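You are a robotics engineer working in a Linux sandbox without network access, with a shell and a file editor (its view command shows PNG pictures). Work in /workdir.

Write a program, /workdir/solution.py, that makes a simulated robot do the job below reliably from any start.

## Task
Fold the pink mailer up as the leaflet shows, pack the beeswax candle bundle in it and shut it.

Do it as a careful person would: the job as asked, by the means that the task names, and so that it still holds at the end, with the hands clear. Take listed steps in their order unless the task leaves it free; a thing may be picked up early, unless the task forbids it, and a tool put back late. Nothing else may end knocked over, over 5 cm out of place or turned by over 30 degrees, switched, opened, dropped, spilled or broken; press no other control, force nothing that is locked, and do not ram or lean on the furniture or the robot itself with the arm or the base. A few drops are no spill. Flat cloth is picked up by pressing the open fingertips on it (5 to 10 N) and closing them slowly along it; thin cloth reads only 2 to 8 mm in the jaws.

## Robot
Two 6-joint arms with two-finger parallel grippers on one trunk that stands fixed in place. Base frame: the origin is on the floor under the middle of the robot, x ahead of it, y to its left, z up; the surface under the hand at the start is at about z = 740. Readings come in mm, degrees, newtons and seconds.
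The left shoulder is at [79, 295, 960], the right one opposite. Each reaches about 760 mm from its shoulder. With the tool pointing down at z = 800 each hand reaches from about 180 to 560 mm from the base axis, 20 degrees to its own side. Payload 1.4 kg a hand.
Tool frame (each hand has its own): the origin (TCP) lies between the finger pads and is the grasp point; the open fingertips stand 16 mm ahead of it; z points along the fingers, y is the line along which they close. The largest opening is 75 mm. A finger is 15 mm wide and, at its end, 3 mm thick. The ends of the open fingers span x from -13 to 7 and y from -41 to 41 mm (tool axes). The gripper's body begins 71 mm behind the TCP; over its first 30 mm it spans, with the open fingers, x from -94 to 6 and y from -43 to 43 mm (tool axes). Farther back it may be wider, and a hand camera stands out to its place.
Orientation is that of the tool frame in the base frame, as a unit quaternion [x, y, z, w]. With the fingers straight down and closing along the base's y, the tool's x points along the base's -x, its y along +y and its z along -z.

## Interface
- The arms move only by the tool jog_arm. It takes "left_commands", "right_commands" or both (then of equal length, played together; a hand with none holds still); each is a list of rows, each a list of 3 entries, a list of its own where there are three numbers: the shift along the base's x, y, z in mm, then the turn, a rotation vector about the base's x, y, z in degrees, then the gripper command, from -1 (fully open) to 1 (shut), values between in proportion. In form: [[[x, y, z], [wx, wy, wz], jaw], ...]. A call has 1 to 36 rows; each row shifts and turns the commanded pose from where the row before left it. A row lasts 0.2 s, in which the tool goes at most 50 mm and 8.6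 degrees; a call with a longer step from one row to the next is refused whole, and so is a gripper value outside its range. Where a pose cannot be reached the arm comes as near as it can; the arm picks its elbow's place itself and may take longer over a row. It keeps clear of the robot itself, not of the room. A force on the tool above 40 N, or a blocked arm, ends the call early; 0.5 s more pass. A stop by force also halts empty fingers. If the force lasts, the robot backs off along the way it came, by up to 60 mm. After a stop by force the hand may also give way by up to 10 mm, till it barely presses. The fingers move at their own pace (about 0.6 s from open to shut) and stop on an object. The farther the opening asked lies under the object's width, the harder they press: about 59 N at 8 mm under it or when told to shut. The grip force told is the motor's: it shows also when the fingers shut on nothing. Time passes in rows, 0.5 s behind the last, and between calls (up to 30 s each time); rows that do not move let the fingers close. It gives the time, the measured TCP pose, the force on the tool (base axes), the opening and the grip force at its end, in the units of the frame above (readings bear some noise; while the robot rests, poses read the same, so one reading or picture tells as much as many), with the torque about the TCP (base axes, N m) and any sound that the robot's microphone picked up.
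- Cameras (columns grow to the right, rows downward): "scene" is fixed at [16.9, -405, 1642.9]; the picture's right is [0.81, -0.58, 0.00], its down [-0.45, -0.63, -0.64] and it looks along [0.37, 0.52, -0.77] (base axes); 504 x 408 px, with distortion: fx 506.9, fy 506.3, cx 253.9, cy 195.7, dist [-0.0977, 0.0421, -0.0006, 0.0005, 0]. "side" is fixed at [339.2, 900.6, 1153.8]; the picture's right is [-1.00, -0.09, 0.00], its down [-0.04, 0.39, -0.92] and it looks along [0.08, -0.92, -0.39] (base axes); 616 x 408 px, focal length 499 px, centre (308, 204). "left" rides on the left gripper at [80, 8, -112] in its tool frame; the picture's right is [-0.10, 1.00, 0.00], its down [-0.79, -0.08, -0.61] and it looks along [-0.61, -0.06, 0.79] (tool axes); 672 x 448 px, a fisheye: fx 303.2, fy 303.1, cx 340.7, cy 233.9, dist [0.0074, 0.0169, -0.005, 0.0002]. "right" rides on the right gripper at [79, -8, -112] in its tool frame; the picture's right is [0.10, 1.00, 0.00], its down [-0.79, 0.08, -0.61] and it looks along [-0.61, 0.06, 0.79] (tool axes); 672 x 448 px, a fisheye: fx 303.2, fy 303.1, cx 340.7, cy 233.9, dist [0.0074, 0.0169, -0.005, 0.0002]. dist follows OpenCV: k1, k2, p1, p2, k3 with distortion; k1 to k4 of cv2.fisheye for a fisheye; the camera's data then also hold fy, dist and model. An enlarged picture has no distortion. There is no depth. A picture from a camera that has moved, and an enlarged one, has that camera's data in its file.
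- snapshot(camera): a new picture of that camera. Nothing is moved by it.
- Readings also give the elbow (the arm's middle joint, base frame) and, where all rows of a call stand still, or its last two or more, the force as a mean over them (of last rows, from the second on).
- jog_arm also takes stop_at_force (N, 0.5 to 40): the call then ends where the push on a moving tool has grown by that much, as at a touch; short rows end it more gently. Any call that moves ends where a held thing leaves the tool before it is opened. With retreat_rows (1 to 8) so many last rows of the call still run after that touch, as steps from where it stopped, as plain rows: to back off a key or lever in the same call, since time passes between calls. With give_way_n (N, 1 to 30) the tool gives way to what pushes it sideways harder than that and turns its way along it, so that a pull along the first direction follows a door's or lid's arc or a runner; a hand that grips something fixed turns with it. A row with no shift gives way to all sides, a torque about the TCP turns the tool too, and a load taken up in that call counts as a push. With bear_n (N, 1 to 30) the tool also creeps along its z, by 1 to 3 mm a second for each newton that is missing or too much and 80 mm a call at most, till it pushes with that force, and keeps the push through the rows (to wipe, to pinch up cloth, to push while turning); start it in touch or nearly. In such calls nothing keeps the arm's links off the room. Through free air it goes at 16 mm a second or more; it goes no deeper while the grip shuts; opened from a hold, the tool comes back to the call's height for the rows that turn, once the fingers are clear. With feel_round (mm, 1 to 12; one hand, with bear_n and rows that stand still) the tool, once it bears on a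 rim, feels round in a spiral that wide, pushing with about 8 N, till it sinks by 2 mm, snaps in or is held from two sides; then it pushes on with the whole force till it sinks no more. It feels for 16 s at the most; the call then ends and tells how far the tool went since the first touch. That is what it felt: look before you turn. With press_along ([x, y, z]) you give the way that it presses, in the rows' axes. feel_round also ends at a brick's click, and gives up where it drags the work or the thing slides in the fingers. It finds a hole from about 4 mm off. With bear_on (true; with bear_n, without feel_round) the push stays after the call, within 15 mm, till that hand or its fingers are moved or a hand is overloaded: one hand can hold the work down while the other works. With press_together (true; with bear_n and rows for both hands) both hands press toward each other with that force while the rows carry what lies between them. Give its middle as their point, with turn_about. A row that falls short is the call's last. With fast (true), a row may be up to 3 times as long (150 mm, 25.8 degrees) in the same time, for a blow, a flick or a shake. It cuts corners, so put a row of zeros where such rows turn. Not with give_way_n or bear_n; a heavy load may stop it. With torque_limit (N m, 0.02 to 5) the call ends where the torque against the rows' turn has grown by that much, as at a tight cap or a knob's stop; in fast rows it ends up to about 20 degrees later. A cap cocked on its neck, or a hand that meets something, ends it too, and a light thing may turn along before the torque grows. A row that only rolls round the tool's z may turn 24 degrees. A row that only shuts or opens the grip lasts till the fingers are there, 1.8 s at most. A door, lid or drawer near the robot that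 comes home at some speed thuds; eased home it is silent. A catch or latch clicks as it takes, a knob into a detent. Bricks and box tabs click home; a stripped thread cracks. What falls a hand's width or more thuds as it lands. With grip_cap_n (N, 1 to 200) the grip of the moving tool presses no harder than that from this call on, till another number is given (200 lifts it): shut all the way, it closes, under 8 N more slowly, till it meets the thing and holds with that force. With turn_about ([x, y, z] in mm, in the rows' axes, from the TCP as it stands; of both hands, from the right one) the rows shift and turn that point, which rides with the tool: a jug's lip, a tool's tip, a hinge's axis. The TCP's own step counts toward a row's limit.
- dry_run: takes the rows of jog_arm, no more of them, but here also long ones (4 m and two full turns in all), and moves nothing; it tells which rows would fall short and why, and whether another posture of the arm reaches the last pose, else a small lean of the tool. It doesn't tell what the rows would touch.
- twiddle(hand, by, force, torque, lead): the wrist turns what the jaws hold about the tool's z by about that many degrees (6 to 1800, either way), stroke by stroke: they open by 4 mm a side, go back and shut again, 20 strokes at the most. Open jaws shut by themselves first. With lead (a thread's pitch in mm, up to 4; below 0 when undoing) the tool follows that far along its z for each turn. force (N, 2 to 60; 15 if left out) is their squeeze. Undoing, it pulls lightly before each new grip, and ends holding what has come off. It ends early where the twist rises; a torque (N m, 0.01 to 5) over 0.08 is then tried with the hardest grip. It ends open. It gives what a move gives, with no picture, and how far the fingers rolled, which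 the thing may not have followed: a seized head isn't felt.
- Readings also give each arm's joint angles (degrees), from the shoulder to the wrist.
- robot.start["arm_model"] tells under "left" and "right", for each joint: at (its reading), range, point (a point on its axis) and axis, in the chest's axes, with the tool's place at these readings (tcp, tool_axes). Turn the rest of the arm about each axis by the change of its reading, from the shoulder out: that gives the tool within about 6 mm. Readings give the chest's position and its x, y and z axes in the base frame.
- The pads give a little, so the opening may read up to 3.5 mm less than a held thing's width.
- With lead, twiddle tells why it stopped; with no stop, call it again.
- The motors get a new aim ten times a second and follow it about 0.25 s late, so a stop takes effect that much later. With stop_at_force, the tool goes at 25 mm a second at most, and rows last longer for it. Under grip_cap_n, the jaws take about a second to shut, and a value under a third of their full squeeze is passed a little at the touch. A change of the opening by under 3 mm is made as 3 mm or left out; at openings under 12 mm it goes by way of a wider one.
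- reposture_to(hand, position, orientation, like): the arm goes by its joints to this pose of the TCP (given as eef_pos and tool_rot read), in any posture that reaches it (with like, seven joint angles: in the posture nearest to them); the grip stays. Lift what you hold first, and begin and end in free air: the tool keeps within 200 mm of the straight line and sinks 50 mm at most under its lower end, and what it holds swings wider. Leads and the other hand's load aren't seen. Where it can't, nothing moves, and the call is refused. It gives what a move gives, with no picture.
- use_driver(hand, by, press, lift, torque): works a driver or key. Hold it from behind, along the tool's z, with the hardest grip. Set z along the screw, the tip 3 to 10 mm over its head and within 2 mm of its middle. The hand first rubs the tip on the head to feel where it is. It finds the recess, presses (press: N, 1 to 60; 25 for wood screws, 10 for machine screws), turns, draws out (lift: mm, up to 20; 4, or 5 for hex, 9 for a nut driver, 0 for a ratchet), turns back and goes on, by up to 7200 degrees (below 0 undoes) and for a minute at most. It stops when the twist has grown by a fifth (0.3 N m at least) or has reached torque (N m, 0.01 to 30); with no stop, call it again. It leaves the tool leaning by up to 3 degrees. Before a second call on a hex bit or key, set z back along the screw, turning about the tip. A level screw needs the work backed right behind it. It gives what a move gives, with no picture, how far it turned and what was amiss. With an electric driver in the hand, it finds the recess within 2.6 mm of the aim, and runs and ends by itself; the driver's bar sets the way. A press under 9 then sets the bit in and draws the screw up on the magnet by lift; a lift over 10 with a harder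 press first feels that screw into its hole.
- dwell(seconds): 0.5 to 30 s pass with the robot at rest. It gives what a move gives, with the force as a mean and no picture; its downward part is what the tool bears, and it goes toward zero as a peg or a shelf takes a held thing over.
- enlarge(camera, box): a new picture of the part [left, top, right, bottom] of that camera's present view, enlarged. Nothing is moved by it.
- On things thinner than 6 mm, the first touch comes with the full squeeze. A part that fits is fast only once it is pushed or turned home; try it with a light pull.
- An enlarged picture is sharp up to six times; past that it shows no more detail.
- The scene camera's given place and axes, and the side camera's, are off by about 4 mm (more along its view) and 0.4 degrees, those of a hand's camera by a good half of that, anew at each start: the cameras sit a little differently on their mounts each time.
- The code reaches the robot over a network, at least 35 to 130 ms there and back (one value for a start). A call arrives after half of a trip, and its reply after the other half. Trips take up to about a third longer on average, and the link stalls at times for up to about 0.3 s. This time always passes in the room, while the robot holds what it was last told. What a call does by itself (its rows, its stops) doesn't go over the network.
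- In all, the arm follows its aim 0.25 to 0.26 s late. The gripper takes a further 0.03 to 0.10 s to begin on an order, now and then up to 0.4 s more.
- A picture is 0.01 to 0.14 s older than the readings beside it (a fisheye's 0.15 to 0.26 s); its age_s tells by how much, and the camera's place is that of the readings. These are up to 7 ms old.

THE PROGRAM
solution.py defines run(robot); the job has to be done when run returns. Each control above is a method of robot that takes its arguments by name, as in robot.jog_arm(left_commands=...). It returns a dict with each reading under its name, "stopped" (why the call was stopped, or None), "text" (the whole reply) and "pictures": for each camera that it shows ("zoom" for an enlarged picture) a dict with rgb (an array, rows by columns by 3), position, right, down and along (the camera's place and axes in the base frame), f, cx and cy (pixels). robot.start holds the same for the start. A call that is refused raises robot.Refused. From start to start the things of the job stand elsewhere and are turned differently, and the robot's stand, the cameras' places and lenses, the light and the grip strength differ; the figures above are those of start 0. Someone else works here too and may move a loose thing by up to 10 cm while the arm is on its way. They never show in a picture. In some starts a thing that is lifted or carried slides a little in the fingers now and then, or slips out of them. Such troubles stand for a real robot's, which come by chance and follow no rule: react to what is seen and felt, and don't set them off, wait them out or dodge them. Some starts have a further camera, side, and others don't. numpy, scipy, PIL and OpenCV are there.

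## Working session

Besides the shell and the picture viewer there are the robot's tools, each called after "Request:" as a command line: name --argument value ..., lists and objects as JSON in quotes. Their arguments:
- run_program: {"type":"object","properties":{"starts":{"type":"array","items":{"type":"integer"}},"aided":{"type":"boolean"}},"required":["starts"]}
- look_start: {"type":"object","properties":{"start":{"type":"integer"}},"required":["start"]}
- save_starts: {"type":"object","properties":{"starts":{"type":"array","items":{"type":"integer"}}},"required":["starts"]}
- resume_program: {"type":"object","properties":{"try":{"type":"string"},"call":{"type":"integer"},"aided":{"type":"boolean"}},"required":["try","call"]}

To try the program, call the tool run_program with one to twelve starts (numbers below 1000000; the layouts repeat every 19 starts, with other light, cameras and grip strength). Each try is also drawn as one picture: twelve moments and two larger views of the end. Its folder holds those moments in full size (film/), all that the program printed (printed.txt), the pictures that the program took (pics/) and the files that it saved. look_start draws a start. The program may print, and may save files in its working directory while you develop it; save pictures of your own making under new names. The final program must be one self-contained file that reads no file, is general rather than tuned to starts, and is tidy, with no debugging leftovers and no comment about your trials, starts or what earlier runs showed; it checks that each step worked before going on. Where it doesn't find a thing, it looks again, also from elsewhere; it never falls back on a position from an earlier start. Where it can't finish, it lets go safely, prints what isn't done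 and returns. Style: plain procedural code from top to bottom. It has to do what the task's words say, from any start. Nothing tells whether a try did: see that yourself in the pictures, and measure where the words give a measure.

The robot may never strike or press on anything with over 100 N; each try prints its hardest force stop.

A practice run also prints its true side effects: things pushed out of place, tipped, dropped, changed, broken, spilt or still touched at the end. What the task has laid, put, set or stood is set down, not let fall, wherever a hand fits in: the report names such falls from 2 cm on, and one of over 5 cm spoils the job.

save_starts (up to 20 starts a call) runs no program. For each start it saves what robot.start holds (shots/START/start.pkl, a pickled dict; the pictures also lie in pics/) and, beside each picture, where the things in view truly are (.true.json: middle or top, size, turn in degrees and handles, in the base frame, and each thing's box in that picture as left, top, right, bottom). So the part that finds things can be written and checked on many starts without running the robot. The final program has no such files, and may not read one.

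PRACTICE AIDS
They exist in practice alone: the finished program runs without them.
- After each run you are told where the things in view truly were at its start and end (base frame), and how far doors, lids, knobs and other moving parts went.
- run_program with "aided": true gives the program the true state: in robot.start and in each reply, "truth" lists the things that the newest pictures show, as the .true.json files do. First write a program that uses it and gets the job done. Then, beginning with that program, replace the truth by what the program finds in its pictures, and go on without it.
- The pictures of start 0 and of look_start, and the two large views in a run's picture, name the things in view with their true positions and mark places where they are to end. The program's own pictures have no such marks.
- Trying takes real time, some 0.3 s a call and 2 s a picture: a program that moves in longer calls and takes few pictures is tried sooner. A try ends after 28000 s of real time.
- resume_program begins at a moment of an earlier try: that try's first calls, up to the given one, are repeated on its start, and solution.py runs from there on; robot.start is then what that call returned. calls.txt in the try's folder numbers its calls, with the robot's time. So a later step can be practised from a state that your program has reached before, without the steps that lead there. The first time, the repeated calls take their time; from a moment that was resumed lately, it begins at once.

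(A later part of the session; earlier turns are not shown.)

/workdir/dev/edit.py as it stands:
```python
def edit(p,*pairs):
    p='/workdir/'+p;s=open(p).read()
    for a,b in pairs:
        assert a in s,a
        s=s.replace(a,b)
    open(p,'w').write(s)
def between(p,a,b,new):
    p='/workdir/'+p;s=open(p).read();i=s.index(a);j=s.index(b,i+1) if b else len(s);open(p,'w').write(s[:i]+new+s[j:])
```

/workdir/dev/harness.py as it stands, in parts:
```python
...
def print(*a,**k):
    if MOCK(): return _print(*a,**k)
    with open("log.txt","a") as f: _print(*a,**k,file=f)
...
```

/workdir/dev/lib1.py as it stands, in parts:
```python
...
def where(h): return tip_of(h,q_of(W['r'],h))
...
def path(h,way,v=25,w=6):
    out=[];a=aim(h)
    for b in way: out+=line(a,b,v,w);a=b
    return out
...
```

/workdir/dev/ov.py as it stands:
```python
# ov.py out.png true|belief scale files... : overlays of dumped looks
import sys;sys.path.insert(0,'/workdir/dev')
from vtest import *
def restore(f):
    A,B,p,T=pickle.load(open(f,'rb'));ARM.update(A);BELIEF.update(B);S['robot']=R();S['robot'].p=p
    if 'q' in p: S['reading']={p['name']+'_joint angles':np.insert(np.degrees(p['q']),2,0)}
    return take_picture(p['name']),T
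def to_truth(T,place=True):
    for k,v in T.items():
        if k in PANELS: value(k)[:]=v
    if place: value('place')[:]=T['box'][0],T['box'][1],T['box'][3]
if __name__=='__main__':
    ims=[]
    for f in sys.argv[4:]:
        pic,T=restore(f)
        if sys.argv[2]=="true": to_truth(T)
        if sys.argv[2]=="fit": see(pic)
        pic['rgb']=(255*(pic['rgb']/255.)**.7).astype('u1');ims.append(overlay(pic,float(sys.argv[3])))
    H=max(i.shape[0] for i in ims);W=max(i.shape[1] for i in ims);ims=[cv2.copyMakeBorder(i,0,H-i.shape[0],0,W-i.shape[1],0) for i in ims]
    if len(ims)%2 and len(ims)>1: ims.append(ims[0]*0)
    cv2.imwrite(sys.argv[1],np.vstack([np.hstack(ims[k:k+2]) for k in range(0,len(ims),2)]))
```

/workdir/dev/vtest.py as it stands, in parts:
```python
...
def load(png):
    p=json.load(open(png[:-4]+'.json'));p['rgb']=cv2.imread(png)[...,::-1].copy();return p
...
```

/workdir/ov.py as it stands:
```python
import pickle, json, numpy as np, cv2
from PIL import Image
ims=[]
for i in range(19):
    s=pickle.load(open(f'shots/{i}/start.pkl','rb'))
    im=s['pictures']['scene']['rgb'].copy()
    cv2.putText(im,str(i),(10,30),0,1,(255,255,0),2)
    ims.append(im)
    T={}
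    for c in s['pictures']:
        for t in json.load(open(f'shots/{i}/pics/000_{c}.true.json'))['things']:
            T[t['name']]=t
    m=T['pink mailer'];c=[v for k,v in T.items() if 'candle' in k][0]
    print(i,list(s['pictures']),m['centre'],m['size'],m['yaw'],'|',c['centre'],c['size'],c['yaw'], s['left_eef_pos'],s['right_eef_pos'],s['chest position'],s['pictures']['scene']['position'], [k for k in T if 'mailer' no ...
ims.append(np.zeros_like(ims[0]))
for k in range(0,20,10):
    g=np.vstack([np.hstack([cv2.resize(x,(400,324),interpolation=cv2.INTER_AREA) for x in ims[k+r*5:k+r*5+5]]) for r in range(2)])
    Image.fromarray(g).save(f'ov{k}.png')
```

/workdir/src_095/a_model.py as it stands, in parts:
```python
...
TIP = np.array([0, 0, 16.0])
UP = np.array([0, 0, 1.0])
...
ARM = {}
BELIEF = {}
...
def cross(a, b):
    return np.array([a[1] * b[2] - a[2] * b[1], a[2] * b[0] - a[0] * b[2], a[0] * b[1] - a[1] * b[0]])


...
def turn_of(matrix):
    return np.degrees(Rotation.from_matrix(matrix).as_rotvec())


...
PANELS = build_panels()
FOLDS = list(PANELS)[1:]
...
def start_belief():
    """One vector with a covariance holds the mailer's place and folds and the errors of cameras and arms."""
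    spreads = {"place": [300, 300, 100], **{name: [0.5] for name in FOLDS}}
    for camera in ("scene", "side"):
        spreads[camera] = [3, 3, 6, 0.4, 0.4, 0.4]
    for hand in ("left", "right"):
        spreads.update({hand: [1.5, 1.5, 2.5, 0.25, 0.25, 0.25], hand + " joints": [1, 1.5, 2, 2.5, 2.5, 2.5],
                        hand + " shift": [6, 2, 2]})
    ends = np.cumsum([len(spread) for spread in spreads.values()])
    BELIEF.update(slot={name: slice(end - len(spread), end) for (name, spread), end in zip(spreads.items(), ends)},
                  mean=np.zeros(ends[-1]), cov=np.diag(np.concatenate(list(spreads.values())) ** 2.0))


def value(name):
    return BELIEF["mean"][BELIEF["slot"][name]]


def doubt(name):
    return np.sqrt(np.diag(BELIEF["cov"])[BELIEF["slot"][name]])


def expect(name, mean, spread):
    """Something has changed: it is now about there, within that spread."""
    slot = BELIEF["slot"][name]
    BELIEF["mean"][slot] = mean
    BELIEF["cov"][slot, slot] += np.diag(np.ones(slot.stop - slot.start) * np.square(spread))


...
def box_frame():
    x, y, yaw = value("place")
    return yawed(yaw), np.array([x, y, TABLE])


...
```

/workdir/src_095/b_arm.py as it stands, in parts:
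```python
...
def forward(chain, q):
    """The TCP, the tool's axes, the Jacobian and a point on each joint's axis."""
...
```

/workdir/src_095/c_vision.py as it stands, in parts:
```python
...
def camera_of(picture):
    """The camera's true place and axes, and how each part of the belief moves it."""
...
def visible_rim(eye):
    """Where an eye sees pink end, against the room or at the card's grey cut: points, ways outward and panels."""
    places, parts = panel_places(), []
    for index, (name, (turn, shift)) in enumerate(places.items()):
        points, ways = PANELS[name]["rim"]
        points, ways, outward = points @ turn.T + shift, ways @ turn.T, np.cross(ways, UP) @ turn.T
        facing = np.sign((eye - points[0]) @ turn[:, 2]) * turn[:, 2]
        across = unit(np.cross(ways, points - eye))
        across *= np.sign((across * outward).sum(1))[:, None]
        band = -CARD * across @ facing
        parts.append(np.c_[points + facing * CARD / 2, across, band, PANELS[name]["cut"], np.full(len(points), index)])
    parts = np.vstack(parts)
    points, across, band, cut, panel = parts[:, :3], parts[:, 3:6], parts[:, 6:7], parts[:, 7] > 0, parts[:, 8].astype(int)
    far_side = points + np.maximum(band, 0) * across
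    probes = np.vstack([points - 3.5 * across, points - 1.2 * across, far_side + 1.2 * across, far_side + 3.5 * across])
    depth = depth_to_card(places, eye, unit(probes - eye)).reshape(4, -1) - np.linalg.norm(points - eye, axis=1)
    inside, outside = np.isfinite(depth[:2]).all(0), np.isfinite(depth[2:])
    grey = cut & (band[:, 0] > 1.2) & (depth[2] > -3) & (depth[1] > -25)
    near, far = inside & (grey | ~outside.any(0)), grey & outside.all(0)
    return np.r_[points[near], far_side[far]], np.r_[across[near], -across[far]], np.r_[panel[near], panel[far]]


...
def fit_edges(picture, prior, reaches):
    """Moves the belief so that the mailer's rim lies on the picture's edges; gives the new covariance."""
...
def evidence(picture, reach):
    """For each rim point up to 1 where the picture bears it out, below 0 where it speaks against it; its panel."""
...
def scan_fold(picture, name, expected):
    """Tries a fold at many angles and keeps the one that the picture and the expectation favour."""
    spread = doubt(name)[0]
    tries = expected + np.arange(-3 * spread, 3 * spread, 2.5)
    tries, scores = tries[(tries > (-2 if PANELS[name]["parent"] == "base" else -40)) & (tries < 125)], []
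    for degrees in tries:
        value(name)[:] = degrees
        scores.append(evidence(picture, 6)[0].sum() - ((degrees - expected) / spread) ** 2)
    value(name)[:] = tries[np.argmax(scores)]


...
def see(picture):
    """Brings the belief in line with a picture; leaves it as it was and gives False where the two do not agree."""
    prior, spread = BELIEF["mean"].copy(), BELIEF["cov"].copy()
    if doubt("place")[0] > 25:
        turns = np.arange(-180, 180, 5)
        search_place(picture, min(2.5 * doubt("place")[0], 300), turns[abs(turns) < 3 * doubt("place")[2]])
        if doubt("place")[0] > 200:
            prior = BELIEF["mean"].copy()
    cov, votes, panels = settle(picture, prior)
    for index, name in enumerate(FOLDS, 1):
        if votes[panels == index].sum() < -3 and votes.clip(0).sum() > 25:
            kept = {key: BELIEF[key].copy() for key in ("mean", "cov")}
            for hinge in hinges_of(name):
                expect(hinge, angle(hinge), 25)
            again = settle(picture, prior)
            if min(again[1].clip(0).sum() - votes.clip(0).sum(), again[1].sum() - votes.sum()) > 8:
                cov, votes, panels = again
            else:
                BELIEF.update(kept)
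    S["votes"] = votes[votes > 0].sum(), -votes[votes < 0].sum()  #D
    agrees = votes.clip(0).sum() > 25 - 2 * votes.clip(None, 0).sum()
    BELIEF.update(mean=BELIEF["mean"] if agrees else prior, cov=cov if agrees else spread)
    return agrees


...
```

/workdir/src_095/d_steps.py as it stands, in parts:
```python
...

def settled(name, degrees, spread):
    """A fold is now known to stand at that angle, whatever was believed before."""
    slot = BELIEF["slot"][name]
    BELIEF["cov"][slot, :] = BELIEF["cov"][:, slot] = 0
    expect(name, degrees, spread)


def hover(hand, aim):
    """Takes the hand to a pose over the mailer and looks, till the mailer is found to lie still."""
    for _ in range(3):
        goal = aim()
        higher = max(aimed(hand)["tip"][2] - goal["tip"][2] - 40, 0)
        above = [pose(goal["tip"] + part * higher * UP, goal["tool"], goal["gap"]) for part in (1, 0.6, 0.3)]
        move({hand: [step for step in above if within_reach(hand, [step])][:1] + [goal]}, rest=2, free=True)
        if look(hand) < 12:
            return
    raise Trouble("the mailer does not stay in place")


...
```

```bash
cd /workdir; cat dev/vtest.py | head -30; python3 - <<'E'
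import pickle,glob
for st in ('side1','side2','fold_lid_flaps','pack_bundle','close_mailer'):
  print(st)
  for f in sorted(glob.glob(f'runs/095_start*/ck_{st}.pkl')):
    n,name,A,B,S=pickle.load(open(f,'rb'));T=S['true']
    print(' ',f.split('/')[1][9:].ljust(2),n,S['nsee'],*[f"{T.get(k,-99):.0f}" for k in('front','back')],'|',*[f"{T.get(s+' '+k,-99):.0f}" for s in('left','right') for k in('outer','top','inner','front ear','back ear')],'|',*[f"{T.get(k,-99):.0f}" for k in('lid','tuck','left wing','right wing')])
E
```

```text
import sys,pickle,json,time,glob,numpy as np,cv2
np.set_printoptions(precision=1,suppress=True,linewidth=200)
exec(''.join(open(f).read() for f in sorted(glob.glob('/workdir/src/[a-c]_*.py'))))
class R:
    def snapshot(s,camera): return dict(pictures={camera:s.p})
def load(png):
    p=json.load(open(png[:-4]+'.json'));p['rgb']=cv2.imread(png)[...,::-1].copy();return p
def begin(st):
    S['robot']=R();S['start']=S['reading']=pickle.load(open(f'/workdir/shots/{st}/start.pkl','rb'));start_belief();start_arms()
def pic_of(cam,p):
    S['robot'].p=p;pic=take_picture(cam)
    if cam in ARM:
        s=S['start'];p0=s['pictures'][cam];tcp,tool=read_pose(s,cam);ax=lambda p:Rotation.from_matrix(np.array([p['right'],p['down'],p['along']]).T).as_matrix()
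        T=ax(p)@ax(p0).T;pic['q']=inverse(ARM[cam]['chain'],np.array(p['position'])+T@(tcp-p0['position']),T@tool)
    return pic
def overlay(pic,k=1):
    cam=camera_of(pic);rim=visible_rim(cam[0]);px,n=rim_pixels(pic,cam,rim);v=evidence(pic,3.5)[0]
    im=cv2.resize(pic['rgb'][...,::-1],None,fx=k,fy=k,interpolation=cv2.INTER_CUBIC)
    for p,a in zip(px,v): cv2.circle(im,tuple(((p+.5)*k-.5).round().astype(int).tolist()),1,(0,255,0) if a>0 else (0,0,255) if a<-.1 else (255,0,0),-1)
    return im
if __name__=='__main__':
    for st in range(19):
        begin(st);expect('place',(350,120,0),0);t=time.time()
        T=[x for x in json.load(open(f'shots/{st}/pics/000_scene.true.json'))['things'] if x['name']=='pink mailer']
        ok=see(pic_of('scene',S['start']['pictures']['scene']))
        print(st,ok,np.array(S['votes']),value('place')-[*T[0]['centre'][:2],T[0]['yaw']] if T else value('place'),doubt('place'),round(time.time()-t,1))
side1
  0  631 104 88 88 | 1 -0 -0 86 81 90 85 96 89 89 | 5 -9 0 1
  1  499 75 88 88 | 1 0 -0 87 83 90 83 97 89 89 | 4 -4 1 32
  13 460 66 88 88 | 0 0 0 86 83 89 87 92 89 89 | 6 -7 -1 1
  14 761 123 88 88 | 1 -0 -0 82 83 90 84 95 89 89 | 6 -16 1 1
  15 379 61 88 88 | 0 0 0 86 84 90 85 96 89 89 | 3 -4 1 1
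  17 621 124 88 88 | 1 -0 -0 84 83 90 85 96 89 89 | 6 -18 1 -1
  2  653 111 88 88 | 1 0 -0 86 83 90 85 96 89 89 | 6 -12 1 -1
  4  472 88 88 88 | 0 0 0 84 84 89 85 94 89 89 | 5 -8 5 14
  7  466 82 88 88 | 0 -0 -0 86 82 90 85 96 89 89 | 5 -9 1 1
  9  597 105 88 88 | 1 0 -0 85 82 90 85 95 89 89 | 7 -12 1 -1
side2
  0  712 111 89 89 | 90 86 94 90 90 90 84 95 90 90 | 5 -9 0 1
  1  556 80 89 89 | 89 87 92 90 90 90 82 97 89 90 | 4 -14 1 32
  13 519 71 89 89 | 90 87 94 90 90 89 87 92 90 90 | 6 -8 -1 1
  14 846 130 89 89 | 90 89 92 90 90 90 84 95 90 90 | 6 -16 0 1
  15 451 68 89 89 | 90 90 90 90 90 90 84 95 90 90 | 3 -4 1 1
  17 718 133 89 89 | 90 87 93 90 90 90 84 95 90 90 | 6 -17 1 -1
  2  766 120 89 89 | 90 86 94 90 90 90 84 95 90 90 | 6 -12 1 -1
  4  544 95 89 89 | 90 86 95 90 90 90 85 94 90 90 | 5 -8 4 14
  7  540 89 89 89 | 90 86 95 90 90 90 84 95 90 90 | 5 -9 1 1
  9  658 110 89 89 | 90 87 94 90 90 90 85 94 90 90 | 7 -12 1 -1
fold_lid_flaps
  0  812 122 90 89 | 89 86 93 90 89 90 84 95 90 90 | -18 49 87 83
  1  646 89 90 89 | 89 87 92 90 89 90 82 97 90 90 | -16 47 87 90
  13 609 80 89 89 | 89 86 93 90 90 89 87 92 90 89 | -16 47 88 90
  14 1014 147 89 89 | 89 88 91 89 89 90 84 95 90 90 | -21 48 87 71
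  15 541 77 90 89 | 89 89 90 90 89 90 84 95 90 90 | -17 47 88 90
  17 808 142 88 89 | 89 87 92 89 89 90 84 95 89 90 | -15 46 88 88
  2  856 129 90 89 | 89 86 94 90 90 90 84 95 90 90 | -19 47 87 88
  4  634 104 90 89 | 90 85 94 90 90 90 85 94 90 90 | -16 49 88 88
  7  630 98 90 89 | 89 85 94 90 89 90 84 95 90 90 | -20 48 87 88
  9  790 127 88 89 | 89 86 93 89 89 90 85 94 89 90 | -20 49 90 92
pack_bundle
  0  832 123 90 89 | 89 86 93 90 90 90 84 95 90 90 | -18 49 87 83
  1  664 91 89 89 | 89 87 92 89 90 90 82 97 90 90 | -15 47 87 90
  13 648 89 90 90 | 89 86 93 90 90 89 87 92 90 90 | -15 47 88 90
  14 1032 148 89 89 | 89 88 91 89 89 90 84 95 90 90 | -21 48 87 71
  15 559 78 89 90 | 89 89 90 89 90 90 84 95 90 90 | -16 47 88 90
  17 826 143 89 89 | 89 87 92 89 90 90 84 95 90 90 | -15 46 88 88
  2  875 133 90 89 | 89 86 94 90 90 90 84 95 90 90 | -19 47 87 88
  4  653 108 89 89 | 89 85 94 90 90 90 85 94 90 90 | -15 49 88 88
  7  648 99 90 89 | 89 85 94 90 90 90 84 95 90 90 | -20 48 87 88
  9  819 133 89 90 | 89 86 93 89 90 90 85 94 90 90 | -19 49 90 91
close_mailer
  0  890 125 89 91 | 89 86 93 90 90 90 86 95 90 90 | 91 88 89 88
  1  719 95 91 91 | 90 87 92 90 90 90 82 97 90 90 | 53 43 88 90
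  13 705 91 89 91 | 89 86 93 90 90 89 87 92 90 90 | 92 88 89 90
  15 615 80 89 91 | 89 89 90 90 90 90 84 95 90 90 | 91 88 89 90
  17 885 145 89 91 | 89 87 92 90 90 90 84 95 90 90 | 91 88 89 89
  2  934 135 90 91 | 90 86 94 90 90 90 84 95 90 90 | 43 67 87 88
  4  709 110 89 91 | 90 85 94 90 90 90 85 94 90 90 | 92 88 89 89
  7  694 102 90 90 | 90 85 94 90 90 90 84 95 90 90 | -2 62 87 88
  9  878 135 89 91 | 89 86 93 90 90 90 85 94 90 90 | 91 88 90 91
```

```bash
cd /workdir; cat > /tmp/e1.py <<'E'
import sys;sys.path.insert(0,'dev');from edit import *
edit('src/a_model.py',
('''mean=np.zeros(ends[-1]), cov=np.diag(np.concatenate(list(spreads.values())) ** 2.0))''',
 '''mean=np.zeros(ends[-1]), cov=np.diag(np.concatenate(list(spreads.values())) ** 2.0), locked=set())'''),
('''    """Something has changed: it is now about there, within that spread."""
    slot = BELIEF["slot"][name]
    BELIEF["mean"][slot] = mean
    BELIEF["cov"][slot, slot] += np.diag(np.ones(slot.stop - slot.start) * np.square(spread))
''','''    """Something has changed, unless it is locked: it is now about there, within that spread."""
    if name not in BELIEF["locked"]:
        slot = BELIEF["slot"][name]
        BELIEF["mean"][slot] = mean
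        BELIEF["cov"][slot, slot] += np.diag(np.ones(slot.stop - slot.start) * np.square(spread))


def settled(name, degrees, spread):
    """A fold now stands at about that angle, whatever was believed before."""
    if name not in BELIEF["locked"]:
        slot = BELIEF["slot"][name]
        BELIEF["cov"][slot, :] = BELIEF["cov"][:, slot] = 0
        expect(name, degrees, spread)
'''))
between('src/d_steps.py','def settled(','def hover(','')
edit('src/c_vision.py',
('''        points, ways = PANELS[name]["rim"]
''','''        if name in BELIEF["locked"] and name.endswith("ear"):
            continue
        points, ways = PANELS[name]["rim"]
'''),
('''    tries = expected + np.arange(-3 * spread, 3 * spread, 2.5)
    tries, scores = tries[(tries > (-2 if PANELS[name]["parent"] == "base" else -40)) & (tries < 125)], []
''','''    lowest = -2 if PANELS[name]["parent"] == "base" else -45
    tries, scores = np.clip(expected + np.arange(-3 * spread, 3 * spread, 2.5), lowest, 125), []
    tries = np.unique(tries)
'''),
('''        if votes[panels == index].sum() < -3 and votes.clip(0).sum() > 25:''',
 '''        if votes[panels == index].sum() < -3 and votes.clip(0).sum() > 25 and name not in BELIEF["locked"]:'''))
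edit('dev/ov.py',("ARM.update(A);BELIEF.update(B);","ARM.update(A);BELIEF.update(B);emulate(B,T);"),
("def restore(f):","""import os
def emulate(B,T):
    if 'locked' in B: return
    BELIEF['locked']=set()
    if os.environ.get('NOLOCK'): return
    for s in('left','right'):
        if T.get(s+' top',0)>81 and T.get(s+' outer',0)>87 and 88<T.get(s+' inner',0)<99:
            for k,v in{s+' outer':89.5,s+' top':85.5,s+' inner':94.5,s+' front ear':89.5,s+' back ear':89.5,'front':89,'back':89}.items(): settled(k,v,.7);BELIEF['locked'].add(k)
def restore(f):"""))
E
python3 /tmp/e1.py; F=""; for a in 1:81:95 2:121:135 7:90:102 13:72:91 9:111:135 14:131:148 0:112:125; do IFS=: read s i j <<<$a; for k in $(seq -f %03g $i $j); do F="$F runs/095_start$s/see_$k.pkl"; done; done; echo $F > /tmp/lockset; OMP_NUM_THREADS=1 python3 dev/ve.py $F | cut -c1-200
```

```text
095s1/088 r  [136.   4.] [7. 8.] -2.0 
095s1/089 r  [195.  18.] [6. 9.] -0.6 
095s1/090 r FAIL [106.  56.] [-3.  9.] -4.6 
095s1/091 r FAIL [107.  61.] [-3.  9.] -4.6 
095s1/092 l FAIL [109.  49.] [-3.  8.] -4.5 lid -15:-28(3)>-28(3)
095s1/093 l FAIL [109.  50.] [-3.  8.] -4.5 lid -15:-28(12)>-28(12)
095s1/094 r FAIL [18. 55.] [16.  8.] -9.5 lid -15:-2(2)>-2(2); tu 47:56(2)>56(2); lw 87:79(2)>79(2)
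095s1/095 r  [127.   9.] [ 7. 11.] -1.7 tu 47:52(1)>54(1)
095s2/125 r  [131.  15.] [-2.  7.] 0.1 
095s2/128 r  [125.   5.] [ 4. 13.] -1.6 
095s2/129 r  [170.  25.] [ 4. 15.] 0.2 
095s2/130 r FAIL [48. 91.] [-19.  19.] -6.7 
095s2/131 r FAIL [55. 92.] [-19.  19.] -6.7 
095s2/132 s  [165.   5.] [-2. -0.] 0.3 tu 47:47(12)>20(1); rw 88:87(12)>79(2)
095s2/133 r  [207.  20.] [-3.  9.] 0.6 lw 87:85(2)>81(2)
095s2/134 l  [166.  10.] [-3.  8.] 0.6 lw 87:81(2)>81(2)
095s2/135 r  [126.   9.] [ 1. 12.] 0.4 
095s7/097 r  [130.   6.] [3. 8.] -1.3 
095s7/098 r  [190.  10.] [4. 8.] 0.0 
095s7/099 r  [192.  18.] [4. 8.] -1.1 
095s7/101 r  [113.   9.] [-6. 11.] -0.6 
095s7/102 r FAIL [52. 62.] [-5. 10.] -0.6 
095s13/079 r  [85.  9.] [10.  6.] -4.0 tu -13:-12(1)>1(3)
095s13/080 r  [188.   9.] [12.  8.] -1.2 
095s13/081 l FAIL [33. 21.] [12.  9.] -1.3 
095s13/082 l FAIL [34. 22.] [12.  9.] -1.3 
095s13/083 s FAIL [107.  58.] [12.  9.] -1.3 
095s13/084 l FAIL [ 5. 93.] [ 13. -81.] -0.9 lid -16:14(1)>14(1); tu 47:10(1)>10(1); lw 88:100(3)>100(3); rw 90:73(3)>73(3)
095s13/085 l FAIL [69. 85.] [ 13. -81.] -0.9 lid -16:14(4)>14(4); tu 47:10(2)>10(2); lw 88:100(3)>100(3); rw 90:73(4)>73(4)
095s13/086 r  [220.   9.] [ 8. -2.] -0.6 rw 90:74(4)>54(1)
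095s13/087 l  [53.  7.] [ 7. -2.] -0.4 lid -16:6(2)>7(1); tu 47:10(2)>11(2); rw 90:71(3)>71(3)
095s13/088 l  [86. 27.] [ 3. -3.] -2.6 lid -15:6(2)>6(1); tu 47:10(2)>10(2); rw 90:71(3)>71(3)
095s13/089 r  [142.  16.] [4. 0.] -0.8 rw 90:71(3)>69(1)
095s13/090 l  [161.   3.] [ 3. -0.] -0.5 rw 90:69(1)>69(1)
095s13/091 r  [122.  10.] [2. 2.] -0.9 rw 90:69(2)>69(2)
095s9/122 r FAIL [68. 22.] [ 3. 16.] -5.0 
095s9/123 r  [80. 21.] [ 4. 15.] -4.9 lid 7:4(12)>1(1); tu -12:-12(12)>5(1); lw 90:90(12)>68(3); rw 92:92(12)>84(2)
095s9/124 s  [98.  5.] [-2. -1.] -0.8 tu -12:-12(12)>-7(4)
095s9/128 l  [69. -0.] [-3.  5.] 0.6 lw 90:85(2)>85(2)
095s9/129 l  [111.   7.] [-1.  7.] 0.0 lw 90:85(3)>85(3)
095s9/130 r FAIL [105.  68.] [-16.   8.] -3.9 lw 90:85(3)>85(3)
095s9/131 r FAIL [101.  77.] [-16.   8.] -3.9 lw 90:85(12)>85(12)
095s9/132 s  [176.  10.] [-1.  2.] -0.2 tu 49:48(12)>11(3)
095s9/133 r  [146.  53.] [1. 1.] 1.1 lid -19:-35(8)>-33(1); tu 49:20(3)>19(2)
095s9/134 l  [155.   9.] [ 1. -0.] 0.4 tu 49:35(2)>39(2)
095s14/132 l  [106.   8.] [-7. -2.] 0.3 
095s14/142 l  [174.  14.] [-1. -2.] -0.1 rw 71:88(2)>88(2)
095s14/143 r  [211.  23.] [-2. -1.] -0.6 rw 71:88(2)>89(2)
095s14/144 l  [110.   8.] [-3. -2.] -0.2 rw 71:88(2)>88(2)
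095s14/145 r  [110.   8.] [2. 8.] -1.7 
095s14/146 l  [187.   6.] [-1. -3.] -0.3 lid -21:14(3)>-14(2); tu 48:-20(30)>-19(30)
095s14/147 r  [234.  19.] [-3. -0.] -0.0 lid -21:2(2)>-17(1)
095s14/148 r  [144.  13.] [-0.  2.] 0.4 rw 71:71(1)>64(1)
095s0/119 l  [91.  7.] [-1. -1.] 0.3 rw 83:88(2)>88(2)
095s0/120 l  [119.   6.] [1. 0.] 0.4 rw 83:88(2)>87(2)
120 looks, failed 16 fold err median 0.7 >5: 13 >10: 10 of 103 time 0.41
```

```bash
cd /workdir; python3 dev/ov.py /tmp/o.png fit 1.2 runs/095_start2/see_128.pkl runs/095_start2/see_129.pkl runs/095_start2/see_130.pkl runs/095_start2/see_135.pkl
```

```text
(no output)
```

View /tmp/o.png

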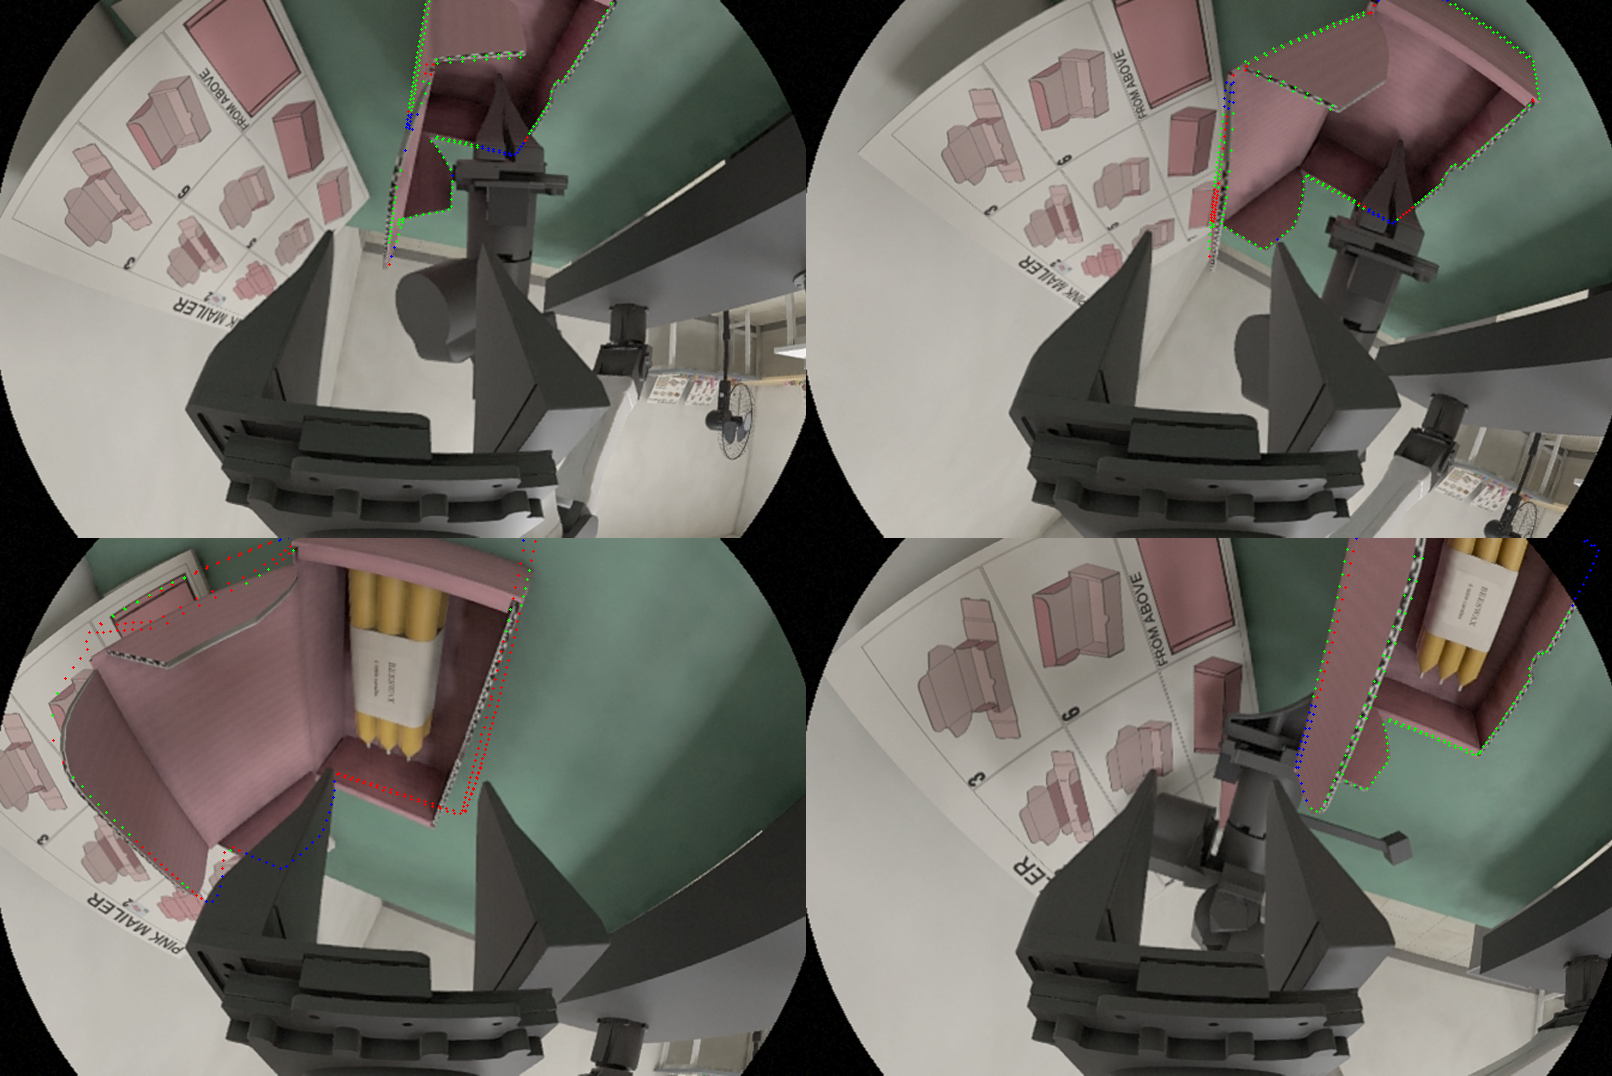

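```bash
cd /workdir; cat > dev/cal.py <<'E'
# camera pose per look with the box fixed at its true place
import sys;sys.path.insert(0,'/workdir/dev')
from ov import *
from multiprocessing import Pool
def one(f):
    pic,T=restore(f);h=pic['name']
    if h not in ARM or T['box'][4] or doubt('place')[0]>25: return
    before=camera_of(pic);B0=box_frame();ok=see(pic)
    if not ok: return
    # carry the fitted camera along with the box to the true place
    cam=camera_of(pic);A,c=box_frame();to_truth(T);A2,c2=box_frame()
    place=A2@A.T@(cam[0]-c)+c2;axes=A2@A.T@cam[1]
    pic2=dict(pic,name='scene',position=place,right=axes[:,0],down=axes[:,1],along=axes[:,2])
    n=len(BELIEF['mean']);sd=np.full(n,1e-3);sl=BELIEF['slot'];sd[sl['scene']]=[5,5,5,1.5,1.5,1.5];value('scene')[:]=0
    for k in FOLDS: sd[sl[k]]=.7
    BELIEF['cov']=np.diag(sd**2);cov=fit_edges(pic2,BELIEF['mean'].copy(),(10,6,4,3));v=evidence(pic2,3.5)[0]
    if v.clip(0).sum()<60 or -v.clip(None,0).sum()>.15*v.clip(0).sum(): return
    cam=camera_of(pic2)
    a0=Rotation.from_matrix(np.array([pic['right'],pic['down'],pic['along']]).T).as_matrix()
    return dict(f=f,h=h,q=pic['q'],p0=np.array(pic['position']),a0=a0,p=cam[0],a=cam[1],cov=cov[sl['scene'],sl['scene']],chain=ARM[h]['chain'],heading=ARM[h]['heading'])
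if __name__=='__main__':
    for st in sys.argv[1:]:
        with Pool(2) as p: R_=[r for r in p.map(one,sorted(glob.glob(f'runs/095_start{st}/see*'))) if r]
        pickle.dump(R_,open(f'/tmp/cal{st}.pkl','wb'));print(st,len(R_))
E
time OMP_NUM_THREADS=1 python3 dev/cal.py 0 1 2 7 9 13 15 17
```

```text
0 115
1 88
2 127
7 100
9 125
13 81
15 78
17 120
real	7m45.006s
user	13m17.960s
sys	0m3.544s
```

```bash
cd /workdir; cat > dev/cal2.py <<'E'
import sys;sys.path.insert(0,'/workdir/dev')
from vtest import *
def gravity(chain,q):
    tcp,tool,jac,points=forward(chain,q);w=np.zeros(6)
    for joint,place,mass in ((1,points[1:3].mean(0),1.5),(2,points[2:4].mean(0),1.0),(3,points[4],.45),(4,points[5],.4),(5,tcp+tool@[-44,0,-110],.7)):
        w[:joint+1]+=(jac[3:].T*np.cross(place-points,-.00981*mass*UP)).sum(1)[:joint+1]
    return w
def rows(r):
    tcp,tool,jac,pts=forward(r['chain'],r['q']);a=r['a0'];p=r['p0']
    y=np.r_[a.T@(r['p']-p),turn_of(a.T@r['a'])]
    J=np.array([np.r_[a.T@np.cross(ax,p-pt)*np.pi/180,a.T@ax] for ax,pt in zip(jac[3:].T,pts)]).T
    return y,J,np.r_[a.T,np.zeros((3,3))],gravity(r['chain'],r['q']),a,p,tcp+tool@TIP
def fit(D,kind):
    A=[];Y=[];W=[];X=[]
    for r in D:
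        y,J,Sh,g,a,p,tip=rows(r);cols=[J,Sh,np.eye(6)];sd=[[1,1.5,2,2.5,2.5,2.5],[6,2,2],[1.5,1.5,2.5,.25,.25,.25]]
        if 'b' in kind: cols+=[J*g];sd+=[[.001,.1,.15,.7,.7,.7]]
        if 'c' in kind: cols+=[J*np.tanh(g/.05)];sd+=[[.001,.001,.001,.7,.7,.7]]
        if 'h' in kind: cols+=[J*r['heading']];sd+=[[.5]*6]
        if 'g' in kind: cols+=[J*np.where(np.arange(6)<9,r['q']-np.array([0,.3,1.7,1.2,1.57,0]),0)];sd+=[[1]*6]
        M=np.hstack(cols);L=np.linalg.cholesky(np.linalg.inv(r['cov']+np.diag([.3,.3,.3,.08,.08,.08])**2)).T
        A.append(M);Y.append(y);W.append(L)
        c=a.T@(np.array([380,0,760])-p);X.append(a@np.c_[np.eye(3),-np.array([[0,-c[2],c[1]],[c[2],0,-c[0]],[-c[1],c[0],0]])*np.pi/180])
    sd=np.concatenate(sd);w=np.ones(len(D))
    for it in range(5):
        a=np.vstack([k*L@M for k,L,M in zip(w,W,A)]+[np.diag(1/sd)]);b=np.concatenate([k*L@y for k,L,y in zip(w,W,Y)]+[0*sd]);x=np.linalg.lstsq(a,b,rcond=None)[0]
        chi=np.array([np.linalg.norm(L@(y-M@x)) for L,y,M in zip(W,Y,A)]);w=1/np.sqrt(1+(chi/np.median(chi)/1.5)**2)
    E=np.array([T@(y-M@x) for T,y,M in zip(X,Y,A)])
    return x,chi,E
if __name__=='__main__':
  for st in (0,1,2,7,9,13,15,17):
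    R_=pickle.load(open(f'/tmp/cal{st}.pkl','rb'))
    for h in('left','right'):
        D=[r for r in R_ if r['h']==h];o=''
        for kind in('','b','c','h','g','bc','bh','bch','bchg'):
            x,chi,E=fit(D,kind);e=np.linalg.norm(E[:,:2],axis=1);o+=f" {kind}:{np.median(chi):.1f}/{np.median(e):.1f}/{np.percentile(e,95):.0f}"
        print(st,h[0],len(D),o)
E
python3 dev/cal2.py
```

```text
0 l 53  :4.0/1.2/4 b:3.7/1.1/3 c:4.0/1.2/4 h:3.7/1.2/3 g:3.8/1.3/3 bc:3.7/1.2/3 bh:3.2/0.9/2 bch:3.1/0.9/2 bchg:2.9/0.9/2
0 r 62  :2.8/1.1/3 b:2.5/0.9/2 c:2.8/1.1/3 h:2.1/0.7/2 g:2.4/0.8/2 bc:2.5/0.9/2 bh:1.8/0.5/1 bch:1.8/0.5/1 bchg:1.7/0.5/1
1 l 50  :3.7/1.3/3 b:3.2/1.3/2 c:3.7/1.3/3 h:3.2/1.0/2 g:3.5/1.2/3 bc:3.0/1.3/2 bh:2.7/1.0/2 bch:2.8/1.0/2 bchg:2.5/1.0/2
1 r 38  :4.0/1.5/3 b:3.5/1.1/3 c:4.0/1.5/2 h:3.2/1.1/2 g:3.4/1.1/2 bc:3.5/1.1/3 bh:2.8/1.1/2 bch:2.9/1.0/2 bchg:2.7/1.0/2
2 l 56  :4.3/1.5/4 b:3.6/1.3/3 c:4.2/1.4/4 h:3.4/1.1/3 g:3.4/1.4/3 bc:3.8/1.2/3 bh:2.7/0.8/2 bch:2.8/0.9/2 bchg:2.6/0.9/2
2 r 71  :3.1/1.1/3 b:2.9/1.0/3 c:3.1/1.2/3 h:2.1/0.6/2 g:2.9/1.0/3 bc:2.8/1.0/3 bh:1.8/0.6/1 bch:1.9/0.6/1 bchg:1.9/0.5/1
7 l 40  :4.1/1.4/3 b:3.5/1.2/3 c:4.1/1.4/3 h:3.9/1.0/3 g:3.8/1.2/3 bc:3.4/1.3/3 bh:2.9/1.0/2 bch:2.8/0.9/2 bchg:2.9/0.9/2
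7 r 60  :4.1/1.4/3 b:3.4/1.0/3 c:3.8/1.2/3 h:2.4/0.8/2 g:3.7/1.1/3 bc:3.4/0.9/3 bh:2.2/0.8/1 bch:2.2/0.7/1 bchg:2.1/0.7/1
9 l 62  :3.5/1.4/4 b:3.5/1.3/3 c:3.4/1.5/4 h:2.8/1.0/3 g:3.3/1.4/3 bc:3.4/1.2/3 bh:2.5/1.0/2 bch:2.5/0.9/2 bchg:2.4/0.9/2
9 r 63  :3.5/1.6/3 b:3.3/1.3/3 c:3.5/1.5/3 h:2.1/0.8/2 g:3.2/1.2/3 bc:3.4/1.3/3 bh:1.9/0.6/2 bch:1.9/0.5/2 bchg:1.7/0.6/2
13 l 47  :4.3/1.4/4 b:3.7/1.3/3 c:4.2/1.3/4 h:3.2/1.0/3 g:3.8/1.3/4 bc:3.8/1.3/3 bh:3.0/0.9/3 bch:3.1/0.9/2 bchg:2.9/0.9/2
13 r 34  :3.7/1.3/3 b:3.3/1.1/3 c:3.6/1.4/3 h:2.9/1.0/3 g:3.2/1.3/3 bc:3.3/1.2/3 bh:2.4/0.9/2 bch:2.2/0.8/2 bchg:2.1/0.8/2
15 l 46  :4.3/1.6/4 b:3.9/1.5/4 c:4.4/1.7/4 h:3.3/1.2/3 g:3.8/1.4/4 bc:4.0/1.4/3 bh:3.2/1.1/3 bch:3.2/1.1/3 bchg:3.2/1.0/3
15 r 32  :4.9/1.7/3 b:4.3/1.3/3 c:4.8/1.7/3 h:4.4/1.3/3 g:4.1/1.5/3 bc:4.3/1.3/3 bh:3.5/0.9/3 bch:3.5/0.9/3 bchg:3.4/1.1/2
17 l 53  :4.0/1.4/4 b:3.6/1.3/3 c:3.7/1.4/3 h:3.0/0.9/3 g:3.7/1.5/3 bc:3.5/1.2/3 bh:2.8/0.8/2 bch:2.8/0.8/2 bchg:2.8/0.8/2
17 r 67  :2.8/1.1/3 b:2.7/0.8/3 c:2.8/1.1/3 h:1.9/0.6/3 g:2.5/0.9/3 bc:2.7/0.8/3 bh:1.9/0.6/2 bch:1.9/0.6/2 bchg:1.8/0.6/2
```

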